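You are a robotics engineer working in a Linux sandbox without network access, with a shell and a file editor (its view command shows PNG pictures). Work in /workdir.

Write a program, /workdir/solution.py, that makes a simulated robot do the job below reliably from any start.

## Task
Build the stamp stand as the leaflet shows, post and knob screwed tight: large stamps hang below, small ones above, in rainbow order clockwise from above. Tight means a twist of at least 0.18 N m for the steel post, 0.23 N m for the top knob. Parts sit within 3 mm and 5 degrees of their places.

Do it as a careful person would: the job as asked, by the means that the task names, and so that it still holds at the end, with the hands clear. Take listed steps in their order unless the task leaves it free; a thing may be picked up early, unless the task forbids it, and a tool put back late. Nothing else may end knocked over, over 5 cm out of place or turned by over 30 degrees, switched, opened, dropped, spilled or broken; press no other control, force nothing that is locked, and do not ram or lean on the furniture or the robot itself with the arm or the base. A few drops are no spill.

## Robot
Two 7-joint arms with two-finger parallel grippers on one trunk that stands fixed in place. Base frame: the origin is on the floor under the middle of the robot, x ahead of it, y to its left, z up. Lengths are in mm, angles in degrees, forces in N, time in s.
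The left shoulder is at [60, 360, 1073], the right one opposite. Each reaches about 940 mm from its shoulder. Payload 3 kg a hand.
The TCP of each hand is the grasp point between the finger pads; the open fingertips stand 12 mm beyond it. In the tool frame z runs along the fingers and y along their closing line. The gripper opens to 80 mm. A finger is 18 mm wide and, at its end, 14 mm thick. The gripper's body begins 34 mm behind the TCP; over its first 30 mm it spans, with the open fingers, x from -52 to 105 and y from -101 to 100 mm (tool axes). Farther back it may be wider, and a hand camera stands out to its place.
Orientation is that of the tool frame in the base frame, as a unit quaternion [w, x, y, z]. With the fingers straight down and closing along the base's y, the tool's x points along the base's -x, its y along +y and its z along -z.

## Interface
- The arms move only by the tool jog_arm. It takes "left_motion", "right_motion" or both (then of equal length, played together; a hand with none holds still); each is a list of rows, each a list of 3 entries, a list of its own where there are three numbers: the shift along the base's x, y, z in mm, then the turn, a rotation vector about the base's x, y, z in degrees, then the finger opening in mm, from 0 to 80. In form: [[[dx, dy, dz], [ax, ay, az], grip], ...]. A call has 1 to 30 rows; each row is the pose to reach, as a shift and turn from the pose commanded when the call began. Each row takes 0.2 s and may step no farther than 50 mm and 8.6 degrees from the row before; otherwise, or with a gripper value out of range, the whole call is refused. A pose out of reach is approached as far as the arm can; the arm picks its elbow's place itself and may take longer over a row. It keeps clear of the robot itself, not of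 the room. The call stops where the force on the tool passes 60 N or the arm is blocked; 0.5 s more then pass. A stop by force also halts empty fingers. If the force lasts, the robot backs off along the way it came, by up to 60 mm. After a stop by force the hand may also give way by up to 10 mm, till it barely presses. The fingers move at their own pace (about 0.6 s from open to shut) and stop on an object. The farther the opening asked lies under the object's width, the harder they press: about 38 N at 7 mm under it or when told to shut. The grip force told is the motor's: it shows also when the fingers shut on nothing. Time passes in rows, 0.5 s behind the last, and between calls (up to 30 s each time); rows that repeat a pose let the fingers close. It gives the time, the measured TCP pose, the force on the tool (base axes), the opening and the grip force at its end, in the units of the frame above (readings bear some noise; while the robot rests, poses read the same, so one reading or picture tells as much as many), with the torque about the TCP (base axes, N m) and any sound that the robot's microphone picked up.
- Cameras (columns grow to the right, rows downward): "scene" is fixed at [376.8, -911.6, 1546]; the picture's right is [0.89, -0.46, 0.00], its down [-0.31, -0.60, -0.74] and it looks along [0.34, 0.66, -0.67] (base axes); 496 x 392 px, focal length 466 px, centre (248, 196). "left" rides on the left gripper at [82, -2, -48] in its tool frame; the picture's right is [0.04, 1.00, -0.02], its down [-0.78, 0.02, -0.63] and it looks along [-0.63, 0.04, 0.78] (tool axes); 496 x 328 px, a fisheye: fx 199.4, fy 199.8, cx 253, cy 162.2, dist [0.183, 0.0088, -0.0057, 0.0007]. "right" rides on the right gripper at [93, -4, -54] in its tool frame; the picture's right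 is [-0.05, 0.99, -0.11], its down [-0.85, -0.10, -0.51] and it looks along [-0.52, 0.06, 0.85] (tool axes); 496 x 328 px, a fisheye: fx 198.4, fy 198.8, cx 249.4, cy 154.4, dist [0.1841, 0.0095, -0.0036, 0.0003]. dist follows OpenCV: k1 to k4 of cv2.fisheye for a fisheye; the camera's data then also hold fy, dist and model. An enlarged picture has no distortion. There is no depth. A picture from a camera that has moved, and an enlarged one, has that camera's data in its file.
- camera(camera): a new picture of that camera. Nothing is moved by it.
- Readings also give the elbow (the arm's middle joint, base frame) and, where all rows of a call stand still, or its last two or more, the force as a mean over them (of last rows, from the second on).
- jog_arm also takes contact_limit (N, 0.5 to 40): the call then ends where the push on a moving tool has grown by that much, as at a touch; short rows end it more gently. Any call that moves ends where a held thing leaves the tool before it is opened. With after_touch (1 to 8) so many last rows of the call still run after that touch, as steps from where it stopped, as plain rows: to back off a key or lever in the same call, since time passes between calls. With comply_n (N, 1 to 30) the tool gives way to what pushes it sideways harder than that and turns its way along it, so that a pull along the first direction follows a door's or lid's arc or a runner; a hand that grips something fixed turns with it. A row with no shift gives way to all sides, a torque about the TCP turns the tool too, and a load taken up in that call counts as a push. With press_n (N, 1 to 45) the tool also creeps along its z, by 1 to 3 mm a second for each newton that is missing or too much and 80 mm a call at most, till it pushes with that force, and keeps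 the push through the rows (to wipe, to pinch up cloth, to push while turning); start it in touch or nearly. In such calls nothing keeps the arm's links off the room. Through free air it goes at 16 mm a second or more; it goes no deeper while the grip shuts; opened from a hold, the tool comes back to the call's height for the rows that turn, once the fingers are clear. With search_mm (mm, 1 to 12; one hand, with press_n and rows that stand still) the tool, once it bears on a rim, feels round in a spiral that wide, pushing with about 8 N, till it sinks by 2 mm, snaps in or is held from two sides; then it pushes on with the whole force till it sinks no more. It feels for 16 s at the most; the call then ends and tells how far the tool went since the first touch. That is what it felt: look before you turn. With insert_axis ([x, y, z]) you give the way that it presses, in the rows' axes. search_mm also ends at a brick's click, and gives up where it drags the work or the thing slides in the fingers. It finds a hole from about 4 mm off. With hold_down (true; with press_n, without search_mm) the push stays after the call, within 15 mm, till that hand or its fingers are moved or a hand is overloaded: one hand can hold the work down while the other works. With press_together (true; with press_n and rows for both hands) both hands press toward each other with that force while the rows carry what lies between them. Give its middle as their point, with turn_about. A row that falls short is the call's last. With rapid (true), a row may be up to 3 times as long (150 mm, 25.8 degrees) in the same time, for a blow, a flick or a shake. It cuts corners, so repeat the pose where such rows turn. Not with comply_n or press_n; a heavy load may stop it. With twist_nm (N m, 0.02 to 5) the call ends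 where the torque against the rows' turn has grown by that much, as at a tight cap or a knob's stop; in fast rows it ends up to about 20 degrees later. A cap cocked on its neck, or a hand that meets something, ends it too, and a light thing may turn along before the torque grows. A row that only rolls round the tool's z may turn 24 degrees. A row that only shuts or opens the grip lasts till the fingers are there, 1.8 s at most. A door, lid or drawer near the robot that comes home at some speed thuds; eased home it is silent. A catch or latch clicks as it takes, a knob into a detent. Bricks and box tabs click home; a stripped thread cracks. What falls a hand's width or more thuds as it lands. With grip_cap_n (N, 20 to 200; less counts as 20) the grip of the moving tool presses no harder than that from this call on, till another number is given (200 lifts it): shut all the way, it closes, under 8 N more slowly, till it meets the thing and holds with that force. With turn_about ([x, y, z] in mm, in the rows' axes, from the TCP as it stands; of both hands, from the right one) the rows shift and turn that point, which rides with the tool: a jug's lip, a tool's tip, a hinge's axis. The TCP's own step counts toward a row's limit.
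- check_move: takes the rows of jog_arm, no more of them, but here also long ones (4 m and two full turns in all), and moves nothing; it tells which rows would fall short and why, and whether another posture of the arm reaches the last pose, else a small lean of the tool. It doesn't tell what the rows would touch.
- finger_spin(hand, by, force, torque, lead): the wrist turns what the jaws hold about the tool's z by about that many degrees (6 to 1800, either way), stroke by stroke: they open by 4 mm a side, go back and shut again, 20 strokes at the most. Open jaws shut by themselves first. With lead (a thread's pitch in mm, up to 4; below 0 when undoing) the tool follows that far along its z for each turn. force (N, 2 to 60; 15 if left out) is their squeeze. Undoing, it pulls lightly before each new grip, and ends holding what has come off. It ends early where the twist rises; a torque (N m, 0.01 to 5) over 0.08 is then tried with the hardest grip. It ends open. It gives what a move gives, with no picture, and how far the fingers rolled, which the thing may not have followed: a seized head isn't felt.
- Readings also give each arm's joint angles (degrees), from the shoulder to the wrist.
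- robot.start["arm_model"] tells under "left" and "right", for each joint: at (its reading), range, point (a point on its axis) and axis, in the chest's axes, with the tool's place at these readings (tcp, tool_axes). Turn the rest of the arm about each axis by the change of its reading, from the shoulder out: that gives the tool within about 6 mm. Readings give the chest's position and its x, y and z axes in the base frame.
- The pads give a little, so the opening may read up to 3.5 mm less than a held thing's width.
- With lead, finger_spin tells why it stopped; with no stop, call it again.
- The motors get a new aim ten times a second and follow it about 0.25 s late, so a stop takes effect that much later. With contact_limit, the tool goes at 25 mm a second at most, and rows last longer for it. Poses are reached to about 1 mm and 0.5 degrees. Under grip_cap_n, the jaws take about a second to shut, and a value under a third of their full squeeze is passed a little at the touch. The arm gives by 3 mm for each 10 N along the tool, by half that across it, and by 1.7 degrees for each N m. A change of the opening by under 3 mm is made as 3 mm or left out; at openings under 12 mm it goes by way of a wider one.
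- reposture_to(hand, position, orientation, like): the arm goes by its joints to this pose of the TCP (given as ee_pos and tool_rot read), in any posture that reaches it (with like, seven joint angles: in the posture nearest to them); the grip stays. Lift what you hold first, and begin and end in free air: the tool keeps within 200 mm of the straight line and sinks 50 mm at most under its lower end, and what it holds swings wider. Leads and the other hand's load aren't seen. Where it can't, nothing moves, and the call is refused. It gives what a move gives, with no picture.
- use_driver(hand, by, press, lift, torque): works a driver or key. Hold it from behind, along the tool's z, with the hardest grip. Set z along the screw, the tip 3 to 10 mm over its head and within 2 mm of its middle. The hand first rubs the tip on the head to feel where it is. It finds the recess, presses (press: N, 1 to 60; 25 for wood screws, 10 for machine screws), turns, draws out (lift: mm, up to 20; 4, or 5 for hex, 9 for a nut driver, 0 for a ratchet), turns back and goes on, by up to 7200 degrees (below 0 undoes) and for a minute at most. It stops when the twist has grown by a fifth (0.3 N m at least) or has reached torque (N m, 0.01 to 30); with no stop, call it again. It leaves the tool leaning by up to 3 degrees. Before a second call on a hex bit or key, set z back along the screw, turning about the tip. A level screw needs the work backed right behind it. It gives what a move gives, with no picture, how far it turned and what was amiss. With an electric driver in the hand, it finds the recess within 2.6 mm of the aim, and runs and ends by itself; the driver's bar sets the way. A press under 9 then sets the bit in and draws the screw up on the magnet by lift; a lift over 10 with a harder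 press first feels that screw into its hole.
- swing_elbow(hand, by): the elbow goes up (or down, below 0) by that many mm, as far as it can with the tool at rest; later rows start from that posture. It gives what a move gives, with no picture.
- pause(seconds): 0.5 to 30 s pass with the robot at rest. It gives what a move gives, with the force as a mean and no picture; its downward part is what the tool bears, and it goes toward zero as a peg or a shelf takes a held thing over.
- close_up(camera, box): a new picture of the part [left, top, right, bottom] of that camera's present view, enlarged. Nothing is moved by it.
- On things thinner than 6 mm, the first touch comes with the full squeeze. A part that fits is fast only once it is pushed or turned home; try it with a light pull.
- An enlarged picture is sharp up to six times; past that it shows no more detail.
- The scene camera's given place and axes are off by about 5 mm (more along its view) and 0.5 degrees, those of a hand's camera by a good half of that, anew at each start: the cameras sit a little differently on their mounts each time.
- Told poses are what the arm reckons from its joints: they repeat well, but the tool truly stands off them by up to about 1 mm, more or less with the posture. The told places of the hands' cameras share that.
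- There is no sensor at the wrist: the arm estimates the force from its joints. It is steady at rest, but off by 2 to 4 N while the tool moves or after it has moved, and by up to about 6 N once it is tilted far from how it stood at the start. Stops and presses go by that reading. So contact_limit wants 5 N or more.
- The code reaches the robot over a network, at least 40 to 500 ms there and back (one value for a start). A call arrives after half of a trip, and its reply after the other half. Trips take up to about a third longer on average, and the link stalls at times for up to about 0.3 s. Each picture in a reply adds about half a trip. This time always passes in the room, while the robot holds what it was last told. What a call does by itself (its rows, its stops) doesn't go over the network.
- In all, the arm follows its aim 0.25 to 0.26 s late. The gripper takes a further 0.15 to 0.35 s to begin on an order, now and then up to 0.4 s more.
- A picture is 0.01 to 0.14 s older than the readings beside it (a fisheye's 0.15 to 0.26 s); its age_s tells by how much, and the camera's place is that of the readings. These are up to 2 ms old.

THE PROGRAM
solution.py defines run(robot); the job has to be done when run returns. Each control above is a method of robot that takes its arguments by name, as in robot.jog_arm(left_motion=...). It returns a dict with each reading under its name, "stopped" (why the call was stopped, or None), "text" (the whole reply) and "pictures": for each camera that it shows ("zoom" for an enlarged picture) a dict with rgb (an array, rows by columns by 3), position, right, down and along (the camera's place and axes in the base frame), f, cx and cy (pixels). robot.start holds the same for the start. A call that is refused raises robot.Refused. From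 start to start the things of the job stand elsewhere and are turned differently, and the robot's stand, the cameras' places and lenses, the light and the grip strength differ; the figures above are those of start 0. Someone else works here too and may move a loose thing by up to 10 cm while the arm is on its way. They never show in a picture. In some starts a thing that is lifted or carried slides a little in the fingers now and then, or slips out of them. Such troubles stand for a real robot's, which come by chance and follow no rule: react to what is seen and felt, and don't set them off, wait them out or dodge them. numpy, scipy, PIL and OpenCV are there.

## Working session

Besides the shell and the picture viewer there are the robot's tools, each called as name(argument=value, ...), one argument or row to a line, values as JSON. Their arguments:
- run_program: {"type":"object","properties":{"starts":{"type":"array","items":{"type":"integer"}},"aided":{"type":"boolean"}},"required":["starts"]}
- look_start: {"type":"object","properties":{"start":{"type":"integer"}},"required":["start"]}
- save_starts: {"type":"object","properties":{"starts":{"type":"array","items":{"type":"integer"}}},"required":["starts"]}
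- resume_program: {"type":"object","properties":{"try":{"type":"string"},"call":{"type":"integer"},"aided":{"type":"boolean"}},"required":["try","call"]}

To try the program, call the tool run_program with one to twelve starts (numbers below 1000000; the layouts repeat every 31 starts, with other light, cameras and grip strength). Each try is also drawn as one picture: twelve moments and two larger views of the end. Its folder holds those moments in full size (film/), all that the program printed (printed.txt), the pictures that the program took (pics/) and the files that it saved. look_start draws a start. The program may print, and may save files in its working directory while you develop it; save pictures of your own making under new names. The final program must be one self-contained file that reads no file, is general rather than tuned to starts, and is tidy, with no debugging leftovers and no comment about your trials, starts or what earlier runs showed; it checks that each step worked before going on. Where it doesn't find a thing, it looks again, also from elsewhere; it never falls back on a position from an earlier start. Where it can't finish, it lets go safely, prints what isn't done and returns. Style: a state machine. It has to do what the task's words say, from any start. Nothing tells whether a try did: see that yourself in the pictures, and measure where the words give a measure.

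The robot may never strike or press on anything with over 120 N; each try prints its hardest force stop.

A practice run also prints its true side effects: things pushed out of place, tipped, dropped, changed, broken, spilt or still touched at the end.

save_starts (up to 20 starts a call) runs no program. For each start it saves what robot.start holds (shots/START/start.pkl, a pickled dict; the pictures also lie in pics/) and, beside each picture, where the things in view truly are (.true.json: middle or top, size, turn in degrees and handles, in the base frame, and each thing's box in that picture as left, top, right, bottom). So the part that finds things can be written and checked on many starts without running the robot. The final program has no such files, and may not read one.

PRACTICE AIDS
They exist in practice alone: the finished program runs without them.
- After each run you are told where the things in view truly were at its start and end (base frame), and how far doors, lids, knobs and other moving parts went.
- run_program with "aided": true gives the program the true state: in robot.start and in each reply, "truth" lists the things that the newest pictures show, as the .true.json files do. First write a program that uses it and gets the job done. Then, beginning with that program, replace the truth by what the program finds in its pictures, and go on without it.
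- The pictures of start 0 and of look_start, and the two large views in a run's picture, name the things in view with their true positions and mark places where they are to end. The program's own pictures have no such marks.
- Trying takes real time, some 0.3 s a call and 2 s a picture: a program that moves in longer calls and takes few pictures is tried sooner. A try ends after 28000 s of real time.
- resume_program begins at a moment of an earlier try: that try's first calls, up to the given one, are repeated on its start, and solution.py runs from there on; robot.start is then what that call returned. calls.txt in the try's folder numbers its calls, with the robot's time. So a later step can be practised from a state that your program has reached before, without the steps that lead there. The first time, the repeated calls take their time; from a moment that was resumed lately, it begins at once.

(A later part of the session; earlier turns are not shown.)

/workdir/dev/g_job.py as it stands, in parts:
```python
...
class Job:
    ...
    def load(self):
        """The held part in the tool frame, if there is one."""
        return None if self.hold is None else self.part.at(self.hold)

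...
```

run_program(
  starts=[2,3,4,5,6,7,8,10,13,14,15,31],
  aided=true,
)

```text
start 2: the program ran to its end; ended at 1052 s after 599 calls; force stops 0; side effects: none; picture: runs/023_start2/film.png
truly, at the start (base frame, mm): stamp stand foot middle [640.0, -47.0, 813.0], turned 119.0 degrees; large slotted disc middle [509.0, 141.0, 764.0], turned -85.0 degrees; large red stamp middle [589.0, -339.0, 793.0], turned 63.0 degrees; large orange stamp middle [626.0, -211.0, 793.0], turned -85.0 degrees; large yellow stamp middle [551.0, -218.0, 793.0], turned -2.0 degrees; large green stamp middle [661.0, -340.0, 793.0], turned 152.0 degrees; large blue stamp middle [763.0, -286.0, 793.0], turned -168.0 degrees; large purple stamp middle [873.0, -277.0, 793.0], turned -120.0 degrees; small slotted disc middle [767.0, -561.0, 764.0], turned 157.0 degrees; small red stamp middle [837.0, -359.0, 793.0], turned 1.0 degrees; small orange stamp middle [555.0, -279.0, 793.0], turned -148.0 degrees; small yellow stamp middle [486.0, -110.0, 793.0], turned -87.0 degrees; small green stamp middle [668.0, -181.0, 793.0], turned -7.0 degrees; small blue stamp middle [551.0, -154.0, 793.0], turned 174.0 degrees; small purple stamp middle [481.0, -27.0, 793.0], turned -89.0 degrees; steel post middle [644.0, 175.0, 825.0], turned 52.0 degrees
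truly, at the end (base frame, mm): stamp stand foot middle [628.0, -60.0, 813.0], turned -150.0 degrees; large slotted disc middle [627.0, -60.0, 849.0], turned -11.0 degrees; large red stamp middle [639.0, 3.0, 830.0], turned -170.0 degrees; large orange stamp middle [688.0, -40.0, 830.0], turned 128.0 degrees; large yellow stamp middle [675.0, -102.0, 830.0], turned 89.0 degrees; large green stamp middle [615.0, -122.0, 830.0], turned -154.0 degrees; large blue stamp middle [567.0, -82.0, 830.0], turned -122.0 degrees; large purple stamp middle [578.0, -19.0, 830.0], turned 164.0 degrees; small slotted disc middle [627.0, -60.0, 951.0], turned 111.0 degrees; small red stamp middle [635.0, -10.0, 933.0], turned 84.0 degrees; small orange stamp middle [675.0, -41.0, 933.0], turned -114.0 degrees; small yellow stamp middle [667.0, -91.0, 933.0], turned 19.0 degrees; small green stamp middle [620.0, -109.0, 933.0], turned 5.0 degrees; small blue stamp middle [581.0, -79.0, 933.0], turned 175.0 degrees; small purple stamp middle [589.0, -28.0, 933.0], turned -90.0 degrees; steel post middle [628.0, -60.0, 915.0], turned -121.0 degrees
The stamp stand is built.

start 3: the program ran to its end; ended at 1101 s after 567 calls; force stops 0; side effects: none; picture: runs/023_start3/film.png
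truly, at the start (base frame, mm): stamp stand foot middle [625.0, -116.0, 811.0], turned 8.0 degrees; large slotted disc middle [497.0, 128.0, 761.0], turned -167.0 degrees; large red stamp middle [476.0, -95.0, 791.0], turned 75.0 degrees; large orange stamp middle [537.0, -535.0, 791.0], turned 11.0 degrees; large yellow stamp middle [673.0, -273.0, 791.0], turned -66.0 degrees; large green stamp middle [551.0, -325.0, 791.0], turned 21.0 degrees; large blue stamp middle [500.0, -171.0, 791.0], turned -85.0 degrees; large purple stamp middle [575.0, -242.0, 791.0], turned 147.0 degrees; small slotted disc middle [706.0, -588.0, 761.0], turned -60.0 degrees; small red stamp middle [710.0, -333.0, 791.0], turned 46.0 degrees; small orange stamp middle [638.0, -393.0, 791.0], turned -126.0 degrees; small yellow stamp middle [633.0, -339.0, 791.0], turned 63.0 degrees; small green stamp middle [762.0, -442.0, 791.0], turned 124.0 degrees; small blue stamp middle [519.0, -275.0, 791.0], turned 20.0 degrees; small purple stamp middle [546.0, -435.0, 791.0], turned -118.0 degrees; steel post middle [629.0, 144.0, 824.0], turned -91.0 degrees
truly, at the end (base frame, mm): stamp stand foot middle [626.0, -115.0, 811.0], turned -168.0 degrees; large slotted disc middle [625.0, -115.0, 848.0], turned -1.0 degrees; large red stamp middle [568.0, -80.0, 829.0], turned 139.0 degrees; large orange stamp middle [626.0, -49.0, 829.0], turned -91.0 degrees; large yellow stamp middle [682.0, -84.0, 829.0], turned 96.0 degrees; large green stamp middle [680.0, -150.0, 829.0], turned -141.0 degrees; large blue stamp middle [623.0, -182.0, 829.0], turned 28.0 degrees; large purple stamp middle [568.0, -146.0, 829.0], turned 153.0 degrees; small slotted disc middle [625.0, -115.0,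 952.0], turned 0.0 degrees; small red stamp middle [581.0, -90.0, 933.0], turned 3.0 degrees; small orange stamp middle [625.0, -64.0, 933.0], turned -36.0 degrees; small yellow stamp middle [669.0, -88.0, 933.0], turned 117.0 degrees; small green stamp middle [669.0, -139.0, 933.0], turned -75.0 degrees; small blue stamp middle [626.0, -166.0, 933.0], turned 112.0 degrees; small purple stamp middle [581.0, -141.0, 933.0], turned -87.0 degrees; steel post middle [626.0, -115.0, 915.0], turned -53.0 degrees
The stamp stand is built.

start 4: the program ran to its end; ended at 1095 s after 672 calls; force stops 0; side effects: none; picture: runs/023_start4/film.png
truly, at the start (base frame, mm): stamp stand foot middle [512.0, -200.0, 806.0], turned -96.0 degrees; large slotted disc middle [404.0, 33.0, 757.0], turned 33.0 degrees; large red stamp middle [436.0, -338.0, 786.0], turned -77.0 degrees; large orange stamp middle [664.0, -464.0, 786.0], turned -28.0 degrees; large yellow stamp middle [362.0, -155.0, 786.0], turned 179.0 degrees; large green stamp middle [376.0, -284.0, 786.0], turned -96.0 degrees; large blue stamp middle [619.0, -524.0, 786.0], turned -95.0 degrees; large purple stamp middle [388.0, -630.0, 786.0], turned -57.0 degrees; small slotted disc middle [553.0, -703.0, 757.0], turned -153.0 degrees; small red stamp middle [508.0, -338.0, 786.0], turned -80.0 degrees; small orange stamp middle [566.0, -84.0, 786.0], turned -3.0 degrees; small yellow stamp middle [389.0, -396.0, 786.0], turned -177.0 degrees; small green stamp middle [477.0, -415.0, 786.0], turned -156.0 degrees; small blue stamp middle [595.0, -308.0, 786.0], turned 137.0 degrees; small purple stamp middle [598.0, -432.0, 786.0], turned -161.0 degrees; steel post middle [566.0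, 59.0, 819.0], turned -7.0 degrees
truly, at the end (base frame, mm): stamp stand foot middle [513.0, -204.0, 806.0], turned 77.0 degrees; large slotted disc middle [514.0, -203.0, 843.0], turned -172.0 degrees; large red stamp middle [463.0, -244.0, 824.0], turned 166.0 degrees; large orange stamp middle [454.0, -178.0, 824.0], turned -62.0 degrees; large yellow stamp middle [504.0, -139.0, 824.0], turned 144.0 degrees; large green stamp middle [566.0, -164.0, 824.0], turned 110.0 degrees; large blue stamp middle [575.0, -229.0, 824.0], turned 113.0 degrees; large purple stamp middle [524.0, -268.0, 824.0], turned -138.0 degrees; small slotted disc middle [514.0, -204.0, 947.0], turned -111.0 degrees; small red stamp middle [475.0, -236.0, 928.0], turned -125.0 degrees; small orange stamp middle [467.0, -187.0, 928.0], turned 47.0 degrees; small yellow stamp middle [506.0, -154.0, 928.0], turned -113.0 degrees; small green stamp middle [554.0, -171.0, 928.0], turned -104.0 degrees; small blue stamp middle [562.0, -222.0, 928.0], turned 161.0 degrees; small purple stamp middle [521.0, -254.0, 928.0], turned -37.0 degrees; steel post middle [513.0, -204.0, 910.0], turned -176.0 degrees
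The stamp stand is built.

start 5: the program ran to its end; ended at 1102 s after 664 calls; force stops 0; side effects: none; picture: runs/023_start5/film.png
truly, at the start (base frame, mm): stamp stand foot middle [655.0, -62.0, 817.0], turned 91.0 degrees; large slotted disc middle [602.0, 134.0, 768.0], turned -5.0 degrees; large red stamp middle [664.0, -246.0, 797.0], turned -109.0 degrees; large orange stamp middle [737.0, -310.0, 797.0], turned -85.0 degrees; large yellow stamp middle [898.0, -355.0, 797.0], turned 3.0 degrees; large green stamp middle [838.0, -405.0, 797.0], turned 5.0 degrees; large blue stamp middle [655.0, -355.0, 797.0], turned 97.0 degrees; large purple stamp middle [800.0, -176.0, 797.0], turned -46.0 degrees; small slotted disc middle [780.0, -581.0, 768.0], turned -73.0 degrees; small red stamp middle [822.0, -296.0, 797.0], turned -114.0 degrees; small orange stamp middle [732.0, -434.0, 797.0], turned -175.0 degrees; small yellow stamp middle [677.0, -294.0, 797.0], turned -88.0 degrees; small green stamp middle [800.0, -77.0, 797.0], turned 54.0 degrees; small blue stamp middle [599.0, -237.0, 797.0], turned 132.0 degrees; small purple stamp middle [748.0, -241.0, 797.0], turned 101.0 degrees; steel post middle [743.0, 170.0, 829.0], turned 28.0 degrees
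truly, at the end (base frame, mm): stamp stand foot middle [653.0, -68.0, 817.0], turned 148.0 degrees; large slotted disc middle [654.0, -68.0, 853.0], turned 31.0 degrees; large red stamp middle [683.0, -10.0, 835.0], turned 135.0 degrees; large orange stamp middle [718.0, -65.0, 835.0], turned 97.0 degrees; large yellow stamp middle [689.0, -123.0, 835.0], turned 114.0 degrees; large green stamp middle [624.0, -126.0, 835.0], turned 104.0 degrees; large blue stamp middle [589.0, -71.0, 835.0], turned 100.0 degrees; large purple stamp middle [619.0, -14.0, 835.0], turned -7.0 degrees; small slotted disc middle [652.0, -68.0, 956.0], turned 153.0 degrees; small red stamp middle [675.0, -23.0, 937.0], turned 140.0 degrees; small orange stamp middle [702.0, -64.0, 937.0], turned 9.0 degrees; small yellow stamp middle [681.0, -110.0, 937.0], turned 179.0 degrees; small green stamp middle [629.0, -112.0, 937.0], turned -27.0 degrees; small blue stamp middle [603.0, -71.0, 937.0], turned 110.0 degrees; small purple stamp middle [627.0, -25.0, 937.0], turned 42.0 degrees; steel post middle [653.0, -68.0, 919.0], turned 113.0 degrees
The stamp stand is built.

start 6: the program ran to its end; ended at 1078 s after 634 calls; force stops 0; side effects: none; picture: runs/023_start6/film.png
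truly, at the start (base frame, mm): stamp stand foot middle [710.0, -58.0, 804.0], turned -93.0 degrees; large slotted disc middle [597.0, 144.0, 757.0], turned -89.0 degrees; large red stamp middle [761.0, -241.0, 785.0], turned -68.0 degrees; large orange stamp middle [938.0, -293.0, 785.0], turned -135.0 degrees; large yellow stamp middle [693.0, -217.0, 785.0], turned -59.0 degrees; large green stamp middle [706.0, -274.0, 785.0], turned 173.0 degrees; large blue stamp middle [824.0, -243.0, 785.0], turned -82.0 degrees; large purple stamp middle [683.0, -376.0, 785.0], turned 130.0 degrees; small slotted disc middle [707.0, -531.0, 757.0], turned 35.0 degrees; small red stamp middle [873.0, -330.0, 785.0], turned -101.0 degrees; small orange stamp middle [609.0, -22.0, 785.0], turned -159.0 degrees; small yellow stamp middle [774.0, -361.0, 785.0], turned 64.0 degrees; small green stamp middle [734.0, 92.0, 785.0], turned 51.0 degrees; small blue stamp middle [582.0, -212.0, 785.0], turned 115.0 degrees; small purple stamp middle [580.0, -101.0, 785.0], turned 39.0 degrees; steel post middle [736.0, 208.0, 816.0], turned 91.0 degrees
truly, at the end (base frame, mm): stamp stand foot middle [716.0, -60.0, 804.0], turned 10.0 degrees; large slotted disc middle [716.0, -59.0, 839.0], turned -4.0 degrees; large red stamp middle [721.0, 4.0, 821.0], turned 91.0 degrees; large orange stamp middle [771.0, -31.0, 821.0], turned 0.0 degrees; large yellow stamp middle [766.0, -93.0, 821.0], turned 27.0 degrees; large green stamp middle [710.0, -120.0, 821.0], turned -76.0 degrees; large blue stamp middle [659.0, -85.0, 821.0], turned -43.0 degrees; large purple stamp middle [664.0, -24.0, 821.0], turned 25.0 degrees; small slotted disc middle [715.0, -59.0, 937.0], turned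 -123.0 degrees; small red stamp middle [718.0, -10.0, 919.0], turned -168.0 degrees; small orange stamp middle [758.0, -37.0, 919.0], turned 73.0 degrees; small yellow stamp middle [755.0, -84.0, 919.0], turned -149.0 degrees; small green stamp middle [713.0, -107.0, 919.0], turned 162.0 degrees; small blue stamp middle [672.0, -81.0, 919.0], turned -61.0 degrees; small purple stamp middle [676.0, -32.0, 919.0], turned 43.0 degrees; steel post middle [716.0, -60.0, 902.0], turned 24.0 degrees
The stamp stand is built.

start 7: the program ran to its end; ended at 1006 s after 607 calls; force stops 0; side effects: none; picture: runs/023_start7/film.png
truly, at the start (base frame, mm): stamp stand foot middle [678.0, -68.0, 811.0], turned -56.0 degrees; large slotted disc middle [519.0, 126.0, 766.0], turned -54.0 degrees; large red stamp middle [504.0, -208.0, 793.0], turned 7.0 degrees; large orange stamp middle [932.0, -243.0, 793.0], turned -122.0 degrees; large yellow stamp middle [684.0, -188.0, 793.0], turned -58.0 degrees; large green stamp middle [579.0, -341.0, 793.0], turned -55.0 degrees; large blue stamp middle [647.0, -325.0, 793.0], turned -138.0 degrees; large purple stamp middle [785.0, -251.0, 793.0], turned -81.0 degrees; small slotted disc middle [701.0, -445.0, 766.0], turned 22.0 degrees; small red stamp middle [755.0, -180.0, 793.0], turned 154.0 degrees; small orange stamp middle [537.0, -2.0, 793.0], turned -60.0 degrees; small yellow stamp middle [620.0, -248.0, 793.0], turned -107.0 degrees; small green stamp middle [747.0, -305.0, 793.0], turned -110.0 degrees; small blue stamp middle [551.0, -177.0, 793.0], turned -128.0 degrees; small purple stamp middle [593.0, -204.0, 793.0], turned -70.0 degrees; steel post middle [661.0, 190.0, 822.0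], turned 136.0 degrees
truly, at the end (base frame, mm): stamp stand foot middle [688.0, -63.0, 811.0], turned 120.0 degrees; large slotted disc middle [687.0, -63.0, 844.0], turned 92.0 degrees; large red stamp middle [656.0, -13.0, 827.0], turned -4.0 degrees; large orange stamp middle [714.0, -10.0, 827.0], turned 120.0 degrees; large yellow stamp middle [745.0, -61.0, 827.0], turned 52.0 degrees; large green stamp middle [718.0, -113.0, 827.0], turned 79.0 degrees; large blue stamp middle [659.0, -116.0, 827.0], turned -89.0 degrees; large purple stamp middle [628.0, -65.0, 827.0], turned -79.0 degrees; small slotted disc middle [687.0, -64.0, 937.0], turned 33.0 degrees; small red stamp middle [662.0, -26.0, 920.0], turned 14.0 degrees; small orange stamp middle [709.0, -23.0, 920.0], turned -105.0 degrees; small yellow stamp middle [733.0, -61.0, 920.0], turned -117.0 degrees; small green stamp middle [712.0, -101.0, 920.0], turned 25.0 degrees; small blue stamp middle [668.0, -104.0, 920.0], turned -82.0 degrees; small purple stamp middle [642.0, -66.0, 920.0], turned -79.0 degrees; steel post middle [688.0, -63.0, 904.0], turned 124.0 degrees
The stamp stand is built.

start 8: the program ran to its end; ended at 1294 s after 785 calls; force stops 0; side effects: none; picture: runs/023_start8/film.png
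truly, at the start (base frame, mm): stamp stand foot middle [724.0, -109.0, 805.0], turned -63.0 degrees; large slotted disc middle [613.0, 92.0, 756.0], turned -79.0 degrees; large red stamp middle [633.0, -290.0, 785.0], turned -43.0 degrees; large orange stamp middle [940.0, -386.0, 785.0], turned 105.0 degrees; large yellow stamp middle [584.0, -145.0, 785.0], turned 50.0 degrees; large green stamp middle [610.0, -235.0, 785.0], turned 8.0 degrees; large blue stamp middle [771.0, -355.0, 785.0], turned 167.0 degrees; large purple stamp middle [729.0, -258.0, 785.0], turned -104.0 degrees; small slotted disc middle [925.0, -539.0, 756.0], turned 154.0 degrees; small red stamp middle [655.0, -492.0, 785.0], turned 78.0 degrees; small orange stamp middle [813.0, -289.0, 785.0], turned -67.0 degrees; small yellow stamp middle [825.0, -244.0, 785.0], turned 50.0 degrees; small green stamp middle [595.0, -376.0, 785.0], turned 3.0 degrees; small blue stamp middle [613.0, -436.0, 785.0], turned -69.0 degrees; small purple stamp middle [766.0, -445.0, 785.0], turned -13.0 degrees; steel post middle [738.0, 184.0, 817.0], turned 41.0 degrees
truly, at the end (base frame, mm): stamp stand foot middle [727.0, -109.0, 805.0], turned 126.0 degrees; large slotted disc middle [726.0, -109.0, 840.0], turned 77.0 degrees; large red stamp middle [665.0, -95.0, 822.0], turned -20.0 degrees; large orange stamp middle [706.0, -49.0, 822.0], turned -28.0 degrees; large yellow stamp middle [768.0, -62.0, 822.0], turned -107.0 degrees; large green stamp middle [789.0, -122.0, 822.0], turned -118.0 degrees; large blue stamp middle [746.0, -170.0, 822.0], turned -64.0 degrees; large purple stamp middle [685.0, -156.0, 822.0], turned -104.0 degrees; small slotted disc middle [726.0, -109.0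, 941.0], turned 138.0 degrees; small red stamp middle [678.0, -100.0, 922.0], turned 79.0 degrees; small orange stamp middle [710.0, -61.0, 922.0], turned -18.0 degrees; small yellow stamp middle [760.0, -71.0, 922.0], turned -118.0 degrees; small green stamp middle [773.0, -117.0, 922.0], turned -176.0 degrees; small blue stamp middle [742.0, -156.0, 922.0], turned 41.0 degrees; small purple stamp middle [692.0, -146.0, 922.0], turned 7.0 degrees; steel post middle [727.0, -109.0, 905.0], turned -18.0 degrees
The stamp stand is built.

start 10: the program ran to its end; ended at 1284 s after 712 calls; force stops 0; side effects: none; picture: runs/023_start10/film.png
truly, at the start (base frame, mm): stamp stand foot middle [794.0, 122.0, 799.0], turned -79.0 degrees; large slotted disc middle [678.0, 359.0, 753.0], turned -94.0 degrees; large red stamp middle [711.0, -38.0, 781.0], turned 63.0 degrees; large orange stamp middle [944.0, -219.0, 781.0], turned 151.0 degrees; large yellow stamp middle [630.0, -233.0, 781.0], turned 31.0 degrees; large green stamp middle [693.0, 71.0, 781.0], turned 168.0 degrees; large blue stamp middle [805.0, -89.0, 781.0], turned -16.0 degrees; large purple stamp middle [817.0, 1.0, 781.0], turned -101.0 degrees; small slotted disc middle [753.0, -280.0, 753.0], turned -169.0 degrees; small red stamp middle [853.0, -290.0, 781.0], turned -161.0 degrees; small orange stamp middle [747.0, -146.0, 781.0], turned 80.0 degrees; small yellow stamp middle [619.0, -24.0, 781.0], turned 52.0 degrees; small green stamp middle [610.0, 209.0, 781.0], turned -122.0 degrees; small blue stamp middle [614.0, 68.0, 781.0], turned 172.0 degrees; small purple stamp middle [824.0, -148.0, 781.0], turned -128.0 degrees; steel post middle [817.0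, 349.0, 811.0], turned 115.0 degrees
truly, at the end (base frame, mm): stamp stand foot middle [815.0, 178.0, 799.0], turned 99.0 degrees; large slotted disc middle [815.0, 178.0, 833.0], turned 68.0 degrees; large red stamp middle [758.0, 199.0, 816.0], turned 41.0 degrees; large orange stamp middle [805.0, 237.0, 816.0], turned 132.0 degrees; large yellow stamp middle [861.0, 215.0, 816.0], turned -85.0 degrees; large green stamp middle [871.0, 157.0, 816.0], turned 39.0 degrees; large blue stamp middle [825.0, 118.0, 816.0], turned 168.0 degrees; large purple stamp middle [768.0, 139.0, 816.0], turned -156.0 degrees; small slotted disc middle [815.0, 178.0, 928.0], turned 131.0 degrees; small red stamp middle [771.0, 193.0, 911.0], turned 167.0 degrees; small orange stamp middle [806.0, 225.0, 911.0], turned 36.0 degrees; small yellow stamp middle [851.0, 207.0, 911.0], turned -28.0 degrees; small green stamp middle [859.0, 162.0, 911.0], turned 53.0 degrees; small blue stamp middle [824.0, 132.0, 911.0], turned -63.0 degrees; small purple stamp middle [779.0, 148.0, 911.0], turned -100.0 degrees; steel post middle [815.0, 178.0, 894.0], turned 88.0 degrees
The stamp stand is built.

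start 13: the program ran to its end; ended at 1106 s after 600 calls; force stops 0; side effects: none; picture: runs/023_start13/film.png
truly, at the start (base frame, mm): stamp stand foot middle [649.0, -198.0, 793.0], turned -74.0 degrees; large slotted disc middle [559.0, 39.0, 750.0], turned -73.0 degrees; large red stamp middle [539.0, -162.0, 776.0], turned -142.0 degrees; large orange stamp middle [601.0, -457.0, 776.0], turned 1.0 degrees; large yellow stamp middle [512.0, -552.0, 776.0], turned -70.0 degrees; large green stamp middle [542.0, -368.0, 776.0], turned 34.0 degrees; large blue stamp middle [683.0, -433.0, 776.0], turned -91.0 degrees; large purple stamp middle [791.0, -500.0, 776.0], turned -23.0 degrees; small slotted disc middle [676.0, -667.0, 750.0], turned 130.0 degrees; small red stamp middle [492.0, -420.0, 776.0], turned 46.0 degrees; small orange stamp middle [585.0, -537.0, 776.0], turned 162.0 degrees; small yellow stamp middle [662.0, -349.0, 776.0], turned -29.0 degrees; small green stamp middle [477.0, -232.0, 776.0], turned 80.0 degrees; small blue stamp middle [653.0, -526.0, 776.0], turned 77.0 degrees; small purple stamp middle [705.0, -302.0, 776.0], turned -73.0 degrees; steel post middle [695.0, 48.0, 804.0], turned 148.0 degrees
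truly, at the end (base frame, mm): stamp stand foot middle [646.0, -202.0, 793.0], turned 165.0 degrees; large slotted disc middle [645.0, -202.0, 825.0], turned 132.0 degrees; large red stamp middle [603.0, -242.0, 809.0], turned 131.0 degrees; large orange stamp middle [591.0, -185.0, 809.0], turned -27.0 degrees; large yellow stamp middle [633.0, -147.0, 809.0], turned -123.0 degrees; large green stamp middle [687.0, -163.0, 809.0], turned -104.0 degrees; large blue stamp middle [699.0, -220.0, 809.0], turned 143.0 degrees; large purple stamp middle [658.0, -258.0, 809.0], turned -64.0 degrees; small slotted disc middle [645.0, -202.0, 916.0], turned 134.0 degrees; small red stamp middle [614.0, -233.0, 899.0], turned 114.0 degrees; small orange stamp middle [602.0, -190.0, 899.0], turned 158.0 degrees; small yellow stamp middle [634.0, -159.0, 899.0], turned -166.0 degrees; small green stamp middle [677.0, -173.0, 899.0], turned -69.0 degrees; small blue stamp middle [689.0, -215.0, 899.0], turned 61.0 degrees; small purple stamp middle [657.0, -244.0, 899.0], turned -46.0 degrees; steel post middle [646.0, -202.0, 884.0], turned 17.0 degrees
The stamp stand is built.

start 14: the program ran to its end; ended at 1194 s after 632 calls; force stops 0; side effects: none; picture: runs/023_start14/film.png
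truly, at the start (base frame, mm): stamp stand foot middle [635.0, -51.0, 803.0], turned -67.0 degrees; large slotted disc middle [469.0, 134.0, 758.0], turned 179.0 degrees; large red stamp middle [542.0, -259.0, 785.0], turned -81.0 degrees; large orange stamp middle [848.0, -292.0, 785.0], turned 2.0 degrees; large yellow stamp middle [674.0, -191.0, 785.0], turned -176.0 degrees; large green stamp middle [562.0, -317.0, 785.0], turned -90.0 degrees; large blue stamp middle [466.0, -150.0, 785.0], turned -63.0 degrees; large purple stamp middle [689.0, -321.0, 785.0], turned -122.0 degrees; small slotted disc middle [694.0, -480.0, 758.0], turned -66.0 degrees; small red stamp middle [743.0, -272.0, 785.0], turned -85.0 degrees; small orange stamp middle [594.0, -488.0, 785.0], turned 104.0 degrees; small yellow stamp middle [617.0, -349.0, 785.0], turned 103.0 degrees; small green stamp middle [932.0, -327.0, 785.0], turned 110.0 degrees; small blue stamp middle [518.0, -378.0, 785.0], turned -130.0 degrees; small purple stamp middle [535.0, -195.0, 785.0], turned 26.0 degrees; steel post middle [591.0, 168.0, 815.0], turned -6.0 degrees
truly, at the end (base frame, mm): stamp stand foot middle [633.0, -54.0, 803.0], turned 112.0 degrees; large slotted disc middle [633.0, -54.0, 837.0], turned -23.0 degrees; large red stamp middle [597.0, -7.0, 819.0], turned -158.0 degrees; large orange stamp middle [655.0, 2.0, 819.0], turned 130.0 degrees; large yellow stamp middle [691.0, -47.0, 819.0], turned -49.0 degrees; large green stamp middle [669.0, -101.0, 819.0], turned 25.0 degrees; large blue stamp middle [610.0, -108.0, 819.0], turned 113.0 degrees; large purple stamp middle [574.0, -61.0, 819.0], turned -79.0 degrees; small slotted disc middle [634.0, -54.0, 931.0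], turned -21.0 degrees; small red stamp middle [604.0, -17.0, 914.0], turned 19.0 degrees; small orange stamp middle [651.0, -10.0, 914.0], turned -175.0 degrees; small yellow stamp middle [679.0, -47.0, 914.0], turned -81.0 degrees; small green stamp middle [662.0, -90.0, 914.0], turned -169.0 degrees; small blue stamp middle [618.0, -97.0, 914.0], turned -37.0 degrees; small purple stamp middle [589.0, -61.0, 914.0], turned 24.0 degrees; steel post middle [633.0, -54.0, 897.0], turned -10.0 degrees
The stamp stand is built.

start 15: the program ran to its end; ended at 1139 s after 615 calls; force stops 0; side effects: none; picture: runs/023_start15/film.png
truly, at the start (base frame, mm): stamp stand foot middle [709.0, -42.0, 805.0], turned -82.0 degrees; large slotted disc middle [608.0, 174.0, 758.0], turned -86.0 degrees; large red stamp middle [707.0, -378.0, 786.0], turned -55.0 degrees; large orange stamp middle [641.0, -297.0, 786.0], turned -95.0 degrees; large yellow stamp middle [593.0, -52.0, 786.0], turned -129.0 degrees; large green stamp middle [834.0, -306.0, 786.0], turned -102.0 degrees; large blue stamp middle [801.0, -220.0, 786.0], turned -96.0 degrees; large purple stamp middle [746.0, -224.0, 786.0], turned -95.0 degrees; small slotted disc middle [819.0, -507.0, 758.0], turned 30.0 degrees; small red stamp middle [881.0, -255.0, 786.0], turned -64.0 degrees; small orange stamp middle [612.0, -100.0, 786.0], turned -25.0 degrees; small yellow stamp middle [625.0, -184.0, 786.0], turned -175.0 degrees; small green stamp middle [582.0, 18.0, 786.0], turned 125.0 degrees; small blue stamp middle [725.0, -149.0, 786.0], turned 152.0 degrees; small purple stamp middle [719.0, -312.0, 786.0], turned 104.0 degrees; steel post middle [747.0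, 177.0, 817.0], turned 147.0 degrees
truly, at the end (base frame, mm): stamp stand foot middle [712.0, -35.0, 805.0], turned 130.0 degrees; large slotted disc middle [711.0, -35.0, 839.0], turned 107.0 degrees; large red stamp middle [653.0, -54.0, 822.0], turned -109.0 degrees; large orange stamp middle [667.0, 7.0, 822.0], turned -127.0 degrees; large yellow stamp middle [726.0, 23.0, 822.0], turned -172.0 degrees; large green stamp middle [770.0, -17.0, 822.0], turned 155.0 degrees; large blue stamp middle [755.0, -77.0, 822.0], turned 81.0 degrees; large purple stamp middle [697.0, -95.0, 822.0], turned -43.0 degrees; small slotted disc middle [712.0, -35.0, 937.0], turned 48.0 degrees; small red stamp middle [667.0, -49.0, 919.0], turned -34.0 degrees; small orange stamp middle [677.0, -3.0, 919.0], turned -56.0 degrees; small yellow stamp middle [721.0, 11.0, 919.0], turned 71.0 degrees; small green stamp middle [758.0, -20.0, 919.0], turned 167.0 degrees; small blue stamp middle [747.0, -66.0, 919.0], turned -164.0 degrees; small purple stamp middle [702.0, -82.0, 919.0], turned 171.0 degrees; steel post middle [712.0, -35.0, 902.0], turned -150.0 degrees
The stamp stand is built.

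start 31: the program ran to its end; ended at 1200 s after 630 calls; force stops 0; side effects: none; picture: runs/023_start31/film.png
truly, at the start (base frame, mm): stamp stand foot middle [663.0, -42.0, 806.0], turned -103.0 degrees; large slotted disc middle [552.0, 104.0, 761.0], turned -56.0 degrees; large red stamp middle [522.0, -48.0, 787.0], turned -106.0 degrees; large orange stamp middle [764.0, -322.0, 787.0], turned -53.0 degrees; large yellow stamp middle [678.0, -327.0, 787.0], turned 82.0 degrees; large green stamp middle [587.0, -311.0, 787.0], turned 92.0 degrees; large blue stamp middle [911.0, -284.0, 787.0], turned -138.0 degrees; large purple stamp middle [689.0, -191.0, 787.0], turned 121.0 degrees; small slotted disc middle [772.0, -549.0, 761.0], turned 142.0 degrees; small red stamp middle [721.0, -406.0, 787.0], turned 118.0 degrees; small orange stamp middle [696.0, -245.0, 787.0], turned 12.0 degrees; small yellow stamp middle [577.0, -195.0, 787.0], turned -62.0 degrees; small green stamp middle [633.0, -233.0, 787.0], turned -23.0 degrees; small blue stamp middle [598.0, -447.0, 787.0], turned 61.0 degrees; small purple stamp middle [677.0, -435.0, 787.0], turned -94.0 degrees; steel post middle [682.0, 143.0, 817.0], turned 39.0 degrees
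truly, at the end (base frame, mm): stamp stand foot middle [662.0, -42.0, 806.0], turned 74.0 degrees; large slotted disc middle [661.0, -42.0, 839.0], turned 118.0 degrees; large red stamp middle [608.0, -70.0, 822.0], turned -114.0 degrees; large orange stamp middle [611.0, -11.0, 822.0], turned -144.0 degrees; large yellow stamp middle [662.0, 17.0, 822.0], turned -21.0 degrees; large green stamp middle [713.0, -13.0, 822.0], turned -58.0 degrees; large blue stamp middle [712.0, -72.0, 822.0], turned -27.0 degrees; large purple stamp middle [660.0, -101.0, 822.0], turned 174.0 degrees; small slotted disc middle [662.0, -41.0, 932.0], turned 180.0 degrees; small red stamp middle [622.0, -63.0, 915.0], turned 149.0 degrees; small orange stamp middle [623.0, -19.0, 915.0], turned -42.0 degrees; small yellow stamp middle [661.0, 4.0, 915.0], turned -164.0 degrees; small green stamp middle [701.0, -18.0, 915.0], turned -3.0 degrees; small blue stamp middle [702.0, -65.0, 915.0], turned -148.0 degrees; small purple stamp middle [660.0, -86.0, 915.0], turned -4.0 degrees; steel post middle [662.0, -42.0, 899.0], turned -56.0 degrees
The stamp stand is built.
```

```bash
cd /workdir/dev; ./tr '023_start*' | cut -c1-600; grep -h -c . ../runs/023_start8/log.txt; ls ../runs/023_start8 | grep -v pkl; ls ../runs/023_start8/film
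```

```text
== 023_start10  712 1284 END cpu 48
ADJUST Lblue: 220 | MOVE_STAND Lred: 234 | SET_DOWN Sdisc: 340 | SET_DOWN knob: 386 | ADJUST Sorange: 537 696 | MOVE_STAND Sgreen: 551 | MOVE_STAND Spurple: 611 | ADJUST Syellow: 666 | ADJUST Sred: 682 | 
== 023_start13  600 1106 END cpu 42
SET_DOWN Spurple: 83 | MOVE_STAND Lorange: 280 | MOVE_STAND Spurple: 546 | 
== 023_start14  632 1194 END cpu 45
search_mm: 97 390 | MOVE_STAND Lpurple: 273 | SET_DOWN knob: 303 | SET_DOWN Sorange: 552 | SET_DOWN Sgreen: 590 | 
== 023_start15  615 1139 END cpu 45
search_mm: 116 387 | MOVE_STAND Lpurple: 230 | ADJUST Lorange: 328 | ADJUST Spurple: 483 | 
== 023_start2  599 1052 END cpu 46
search_mm: 96 376 | MOVE_STAND Lorange: 245 | ADJUST Lorange: 285 | fingers didnt close on knob: 423 | ADJUST Sblue: 583 | 
== 023_start3  567 1100 END cpu 42
search_mm: 116 364 | MOVE_STAND Lpurple: 265 | 
== 023_start31  630 1200 END cpu 44
Ldisc didnt go onto its stud: 95 | SET_DOWN Ldisc: 98 | search_mm: 128 150 | SEARCH Lblue: 266 | ADJUST Lblue: 278 | MOVE_STAND Lred: 332 | 
== 023_start4  672 1095 END cpu 47
SET_DOWN Sblue: 121 | MOVE_STAND Lorange: 309 | ADJUST Lgreen: 361 | ADJUST Lblue: 375 | ADJUST Sdisc: 415 | right hand lost its hold: 587 | SEARCH Sblue: 590 | 
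== 023_start5  664 1102 END cpu 45
SET_DOWN Sgreen: 83 | SET_DOWN knob: 103 | Ldisc didnt go onto its stud: 133 | SET_DOWN Ldisc: 136 | ADJUST Lred: 315 | MOVE_STAND Lorange: 349 | search_mm: 446 | MOVE_STAND Sgreen: 608 | 
== 023_start6  634 1078 END cpu 47
search_mm: 95 117 | ADJUST Lred: 241 | MOVE_STAND Lgreen: 255 | ADJUST Lorange: 327 | right hand lost its hold: 548 | SEARCH Spurple: 551 | MOVE_STAND Spurple: 575 | 
== 023_start7  607 1006 END cpu 51
search_mm: 117 | SET_DOWN knob: 172 | MOVE_STAND Lpurple: 240 | right hand lost its hold: 457 | SEARCH Sblue: 460 | 
== 023_start8  785 1294 END cpu 50
SET_DOWN knob: 83 | SEARCH Ldisc: 119 | ADJUST Lgreen: 227 | ADJUST Lblue: 281 | right hand lost its hold: 305 | SEARCH Lorange: 308 | MOVE_STAND Lpurple: 332 | SEARCH Sdisc: 431 | search_mm: 452 | MOVE_STAND Syellow: 609 | ADJUST Syellow: 651 | SET_DOWN Spurple: 677 | MOVE_STAND Spurple: 685 | things have moved near Spurple: 711 | SEARCH Spurple: 713 | ADJUST Spurple: 743 | ADJUST Sblue: 769 | 
806
calls.txt
film
film.png
log.txt
pics
printed.txt
solution.py
00_0s.png
01_36s.png
02_92s.png
03_149s.png
04_209s.png
05_297s.png
06_461s.png
07_633s.png
08_784s.png
09_923s.png
10_1142s.png
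11_1294s.png
```

View /workdir/runs/023_start10/film.png

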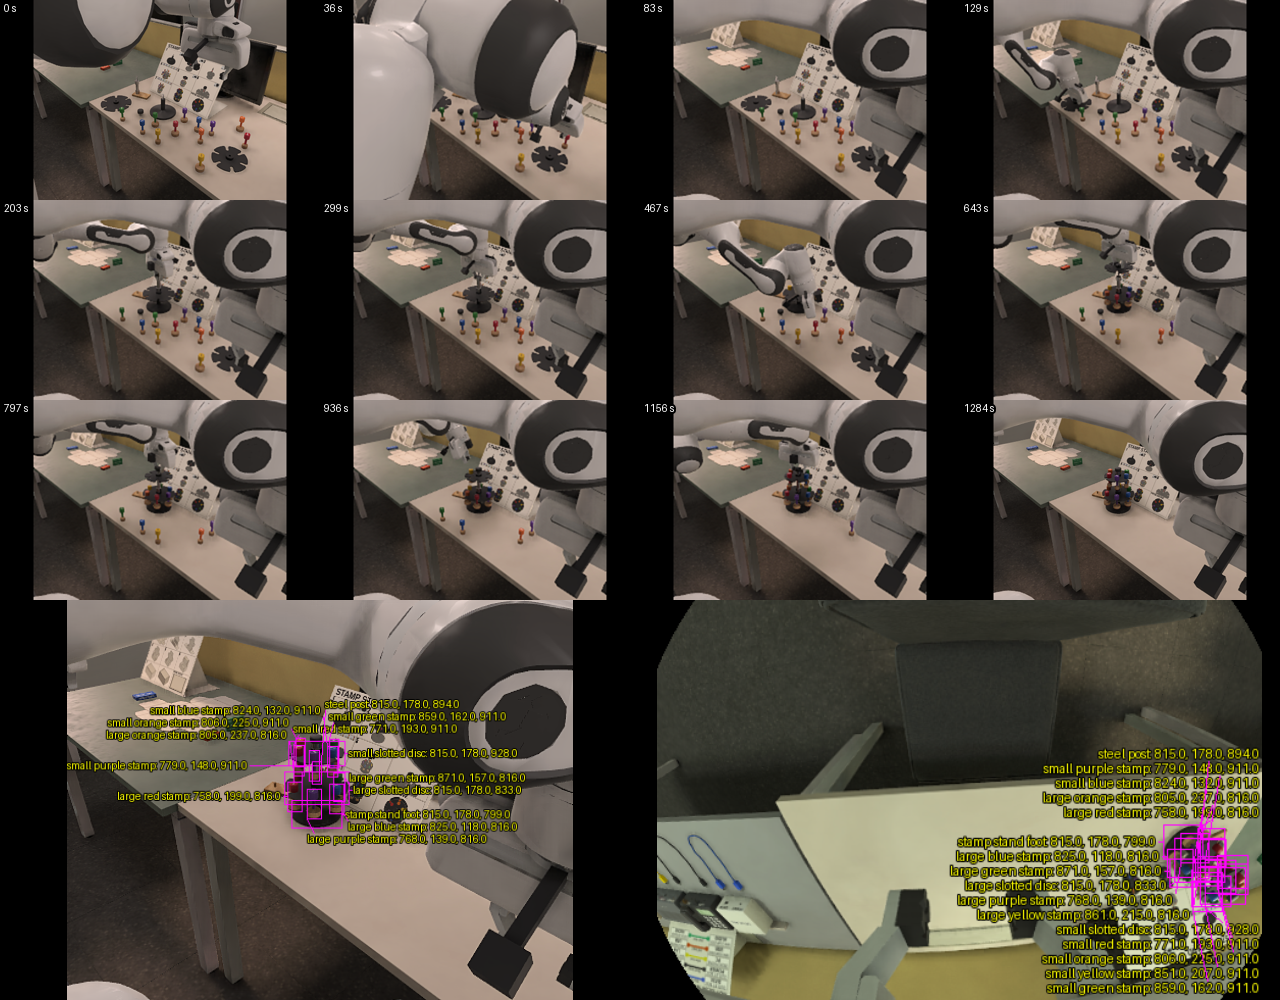

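```bash
cd /workdir/dev && W=170 ./lg 023_start2 408 432 a; echo; W=200 ./lg 023_start31 84 97 a; echo; W=200 ./lg 023_start5 122 135 a
```

```text
 408 726 . l 30 (twist_nm,0.33) [639.2,-50.2,986.3] F [-0.6,-8.5,7] Mz -0.05 gap 31.3 66.2 q [ 19 35 22 84 -14 64 14] 
 409 734 . l 30 (twist_nm,0.33) [636.5,-49.4,986.6] F [-9.6,-1.5,12.6] Mz -0.05 gap 31.3 65.9 q [ 7 39 38 83 -25 67 -71] 
 410 740 . l 30 (twist_nm,0.33) [640.9,-42.6,986.6] F [-3.1,8.4,11.5] Mz -0.02 gap 31.3 66.8 q [ -2 44 51 83 -35 70 -156] 
 411 742 . l 3 (twist_nm,0.33) [640.7,-42.7,986.7] F [-3.5,7.7,3.1] Mz -0.03 gap 31.3 65.9 q [ -3 45 53 83 -37 70 -161] 
 411 742 stroke [270. 3. 6.] {twist_nm: 0.33} -> 270 False 
 411 742 RUN_DOWN knob left
 412 743 . l 1 [640.8,-43,986.1] F [-1.3,0.3,1.2] Mz -0.12 gap 45.4 0.0 q [ -3 45 53 83 -37 70 -161] 
 413 746 . l 14 [640.5,-44.7,985.3] F [-0.7,1.8,0.9] Mz 0.04 gap 45.4 0.1 q [28 33 8 84 -6 63 94] 
 414 748 . l 1 [639.7,-45.7,985.4] F [-0.7,1.1,-0.8] Mz -0.05 gap 45.4 0.0 q [28 33 9 84 -6 63 93] 
 415 749 . l 1 [638.8,-45.1,984.6] F [-5.6,5.3,0] Mz -0.12 gap 31.3 65.8 q [28 33 9 85 -5 63 93] 
 416 759 . l 30 (twist_nm,0.33) [639.7,-42.3,986] F [-5.2,10.9,14.6] Mz -0.12 gap 31.3 65.9 q [ 18 34 21 85 -14 64 14] 
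 417 767 . l 30 (twist_nm,0.33) [644.7,-41.8,986.2] F [7,7.1,14.9] Mz -0.05 gap 31.3 65.8 q [ 7 38 37 83 -25 66 -69] 
 418 774 . l 30 (twist_nm,0.33) [638.1,-51.3,985.3] F [-0.9,-9.4,11.3] Mz 0.03 gap 31.3 65.8 q [ -2 45 52 83 -36 69 -152] 
 419 775 . l 4 (twist_nm,0.33) [636,-47.7,984.6] F [-6.9,0.3,2.1] Mz -0.04 gap 31.3 65.7 q [ -3 45 53 83 -37 70 -160] 
 419 775 stroke [270. 3. 6.] {twist_nm: 0.33} -> 270 False 
 419 775 RUN_DOWN knob left
 420 778 . l 1 [632.8,-48.5,983.5] F [-0.7,1.4,-0.2] Mz -0.07 gap 45.4 0.1 q [ -3 45 53 84 -37 70 -160] 
 421 781 . l 14 [639.9,-45.5,984.2] F [-1.1,1.6,-0.9] Mz -0.09 gap 45.4 0.2 q [28 33 9 84 -6 63 93] 
 422 782 . l 1 [640,-45.4,984] F [-1,1.7,-0.6] Mz -0.05 gap 45.4 0.0 q [28 33 9 84 -6 63 92] 
 423 784 . l 1 [642.1,-41.3,984.2] F [2.6,6.4,0.4] Mz -0.21 gap 0.0 50.3 q [28 33 9 85 -6 63 92] 
 423 784 TROUBLE Trouble("the fingers didnt close on the knob")
 423 784 RECOVER knob left
 424 786 . l 1 [643.5,-39.4,983.8] F [-0.5,0.8,-1.3] Mz -0.16 gap 46.1 0.1 q [28 33 9 85 -6 63 92] 
 425 789 . l 7 [634.7,-51,1045] F [-0.1,0.9,-0.6] Mz -0.14 gap 46.1 0.0 q [28 30 9 80 -5 70 93] 
 426 790 . l 2 [639.1,-45.4,1044.8] F [-0.2,-0.5,-0.2] Mz -0.07 gap 46.1 0.0 q [28 30 9 80 -5 70 93] 
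 428 791 stand small disc False 0.17 el 0.85 moved [0. 0. 0.] 0.0 err [12.5 14.6 0.8] tilt 0 yaw 112.0 dyaw 17.1
 428 791 stand small disc True 0.94 el 0.90 moved [-12.5 -14.4 -0.1] -16.9 err [0. 0.2 0.7] tilt 0 yaw 112.0 dyaw 0.2
 428 791 CHOOSE knob left
 428 791 SCREW knob left
 430 793 . l 1 [627.9,-58.7,1050.4] F [0.3,2.7,0.4] Mz -0.19 gap 46.1 0.1 q [29 30 10 80 -5 71 93] 
 432 794 stand small disc True 0.98 el 0.86 moved [-0.1 -0.1 0.1] -0.0 err [-0.1 0.1 0.8] tilt 0 yaw 112.0 dyaw 0.2

 85 138 . l 5 (cl 10) [551.1,105.3,770.2] F [0.6,0.2,1.4] Mz 0.22 gap 42.0 0.1 q [-16 42 40 121 -50 35 34] 
 86 140 . l 1 [550.7,105.1,770.1] F [1,0.9,1.9] Mz 0.0 gap 26.2 65.4 q [-16 43 40 121 -50 35 33] 
 87 142 . l 5 [550.6,105.3,809.8] F [1.3,-1.7,-4.3] Mz 0.23 gap 26.2 65.4 q [-20 38 46 123 -46 38 31] 
 89 143 hold large disc 0.98 tcp shift [ 0.3 -0.2 -0.3] rot [ 0.1 -0.3 -6.2] err [-1.5 0. 0. ] tilt 0 yaw -50.0 dyaw -0.1
 89 143 DELIVER large disc left
 89 143 MOUNT large disc left
 91 147 . l 11 [662.7,-41.8,894.1] F [0,-0.3,-2.5] Mz 0.05 gap 26.2 65.0 q [ 1 53 46 80 -40 64 19] 
 93 148 hold large disc 0.95 tcp shift [ 0. -0. -0.] rot [-0. 0. 0.] err [-0.8 -0.3 -0. ] tilt 0 yaw -56.0 dyaw -0.6
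 93 148 way [array([662.9,-42.3,893.8]),array([662.9,-42.3,848.4])]
 94 150 . l 3 (cl 6) [662,-42.7,881.9] F [0.5,-1.1,-1.8] Mz -0.01 gap 26.2 65.1 q [ 1 55 46 80 -42 64 20] 
 95 153 ! l 16 (cl 6) [662.6,-41.7,862.7] F [-0.5,-1.2,-0.8] Mz 0.19 gap 26.2 64.7 q [ 2 56 45 80 -42 62 21] stopped in row 10: force; the 
 95 153 TROUBLE Trouble("the large disc didnt go onto its stud")
 95 153 RECOVER large disc left
 96 154 . l 4 [663.2,-42.6,893.8] F [1.3,-1.7,-3.7] Mz 0.08 gap 26.2 65.5 q [ 1 54 46 79 -40 65 20] 

 123 172 . l 5 (cl 10) [600.3,132.3,778] F [2,1.4,-0.5] Mz 0.11 gap 43.6 0.1 q [-14 42 36 115 -41 36 27] 
 124 173 . l 1 [600.2,132.3,778] F [2.5,1.6,-0.1] Mz 0.16 gap 29.2 46.8 q [-14 42 35 115 -41 36 27] 
 125 175 . l 5 [599.9,132.9,818.2] F [0.3,1,-1.8] Mz 0.13 gap 29.2 46.4 q [-16 38 39 117 -37 39 24] 
 127 176 hold large disc 0.87 tcp shift [-0.5 -0.3 1.6] rot [ 0. -0.8 -0.8] err [-0.8 -0.6 -0.1] tilt 0 yaw -4.0 dyaw -0.4
 127 176 DELIVER large disc left
 127 176 MOUNT large disc left
 129 179 . l 11 [655.5,-62.1,911.4] F [0.1,-1.2,-1.7] Mz 0.15 gap 29.2 47.0 q [ 6 51 42 77 -36 66 17] 
 131 180 hold large disc 0.90 tcp shift [-0.3 0.3 0.4] rot [-0. 0.7 0.1] err [-1.1 -0.1 -1.2] tilt 1 yaw -17.0 dyaw 0.1
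 131 180 way [array([655.1,-61.7,912.4]),array([655.1,-61.7,864.4])]
 132 182 . l 3 (cl 6) [654.8,-62.1,900.4] F [2.3,-0.9,-1.7] Mz 0.22 gap 29.2 47.2 q [ 6 52 42 79 -36 63 17] 
 133 184 ! l 16 (cl 6) [655.3,-61.7,887.2] F [0.3,0.3,-1.7] Mz 0.23 gap 29.2 46.6 q [ 6 52 41 79 -36 62 17] stopped in row 7: force
 133 184 TROUBLE Trouble("the large disc didnt go onto its stud")
 133 184 RECOVER large disc left
 134 185 . l 4 [655.8,-61.9,912.4] F [1.6,0.9,-2.1] Mz 0.18 gap 29.2 46.8 q [ 6 51 42 78 -35 65 16] 
```

```bash
cd /workdir/dev && grep -E 'LOST|FOUND|confirmed' ../runs/023_start*/log.txt | sed -e 's/.*023_start//;s/.log.txt//;s/  */ /g' | cut -c1-150; W=150 ./lg 023_start10 548 562 | head; python3 - <<'EOF'
import pickle,glob
last=None
for f in sorted(glob.glob('/workdir/runs/023_start10/v_*.pkl')):
    c=pickle.load(open(f,'rb'))['truth']['stamp stand foot']['centre']
    if last is None or max(abs(a-b) for a,b in zip(c,last))>4: print(f[-8:-4],c); last=c
EOF
```

```text
31: 264 500 LOST small disc 0.37 False [ 771.5 -549.3 752.5] [0. 0. 1.] err [-0.5 -0.3 -0.8] tilt 0 yaw 142.0 dyaw 0.7
31: 270 509 FOUND small disc 1.00 True [ 771.8 -550.9 752.5] [0. 0. 1.] err [-0.2 -1.9 -0.8] tilt 0 yaw 142.0 dyaw 0.6
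31: 278 517 confirmed small disc True err [-1.4 -1.8 -0.8] tilt 0 yaw 142.0 dyaw 0.7
4: 77 100 confirmed large purple stamp True err [-0.2 0.6 0.6] tilt 0 yaw -57.0
4: 587 976 LOST small blue stamp 0.99 False [ 576.1 -359.5 789.2] [-0. -0. 1.] err [-1. 0.5 41.1] tilt 0 yaw 135.0
4: 590 978 FOUND small blue stamp 0.66 True [ 576.2 -359.4 748.7] [0. 0. 1.] err [-0.8 0.6 0.6] tilt 0 yaw 135.0
4: 598 987 confirmed small blue stamp True err [-0.5 -0.1 0.6] tilt 0 yaw 135.0
6: 548 952 LOST small purple stamp 1.00 False [ 580.6 -100.9 907.3] [ 0. -0. 1.] err [-20.3 -63.1 182.2] tilt 91 yaw 146.0
6: 551 954 FOUND small purple stamp 0.70 True [507.9 -16.1 761.1] [ 0.6 0.8 -0. ] err [ 0.3 -0.3 -0.4] tilt 91 yaw 143.0
6: 555 958 confirmed small purple stamp True err [ 0.9 1. -0.4] tilt 91 yaw 143.0
7: 457 790 LOST small blue stamp 0.99 False [ 551.2 -177.1 798.7] [ 0. -0. 1.] err [ 0.2 -0.2 39.9] tilt 0 yaw -131.0
7: 460 792 FOUND small blue stamp 0.70 True [ 551.5 -177.1 758.7] [0. 0. 1.] err [ 0.5 -0.1 -0.1] tilt 0 yaw -131.0
7: 468 800 confirmed small blue stamp True err [ 0.3 0.3 -0.1] tilt 0 yaw -131.0
8: 113 165 LOST knob 0.32 False [601.9 -60.5 748.8] [0. 0. 1.] 
8: 113 165 FOUND knob 0.87 True [603.9 -64.1 748.8] [0. 0. 1.] 
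8: 123 178 confirmed knob True 
8: 305 517 LOST large orange stamp 0.66 False [ 939.3 -386.6 787.8] [-0. -0. 1.] err [-0.7 -0.9 39.4] tilt 0 yaw 103.0
8: 308 519 FOUND large orange stamp 0.12 True [ 939.9 -386.2 748.8] [0. 0. 1.] err [-0.1 -0.2 0.4] tilt 0 yaw 103.0
8: 312 523 confirmed large orange stamp True err [-1.6 0.4 0.4] tilt 0 yaw 103.0
8: 425 688 LOST small purple stamp 0.09 False [ 766.6 -444.7 748.8] [0. 0. 1.] err [-48.4 0.3 25.4] tilt 91 yaw -93.0
8: 425 688 FOUND small purple stamp 0.77 True [ 778.7 -444.4 761.3] [ 1. -0. -0.] err [0.3 0.3 0.7] tilt 91 yaw -93.0
8: 435 705 confirmed small purple stamp True err [-0.9 -0.2 0.7] tilt 91 yaw -93.0
8: 711 1195 LOST small purple stamp 0.33 False [ 740.8 -407.2 769. ] [ 0.1 -1. -0.1] err [-4.4 8.6 4.5] tilt 90 yaw -175.0
8: 711 1195 FOUND small purple stamp 0.13 True [ 745. -415.4 761.3] [ 0.1 -1. -0. ] err [-0.1 0.2 0.7] tilt 90 yaw -175.0
8: 717 1202 confirmed small purple stamp True err [-0.1 0.6 0.7] tilt 90 yaw -175.0
 549 1030 CHECK small orange stamp left
 551 1031 stand small disc True 0.92 el 0.60 moved [ 0.1 -0.1 0.2] -0.1 err [-0.7 -0.8 1. ] tilt 0 yaw -171.0 dyaw -0.6
 551 1031 placed small orange stamp True 0.90 off [-0.9 0.1 0. ] -0.0 TRUE r -0.9 t +0.5 err [-0.3 0.1 0.6] tilt 0 yaw 94.0
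 551 1031 CHOOSE small orange stamp left
 551 1031 plan turn 180 (small green stamp,left,8,0,(0.4)) cpu 3.8
 551 1031 MOVE_STAND small green stamp left
 555 1042 stand small disc True 0.97 el 0.85 moved [ 0.1 -0. -0. ] 0.1 err [-0.5 -0.8 1. ] tilt 0 yaw -171.0 dyaw -0.6
 558 1046 stand small disc True 0.95 el 0.78 moved [ 0.4 0.2 -0.2] 0.0 err [-0.1 -0.6 0.8] tilt 0 yaw -171.0 dyaw -0.6
0003 [794.0, 122.0, 799.0]
0076 [816.0, 175.0, 799.0]
```

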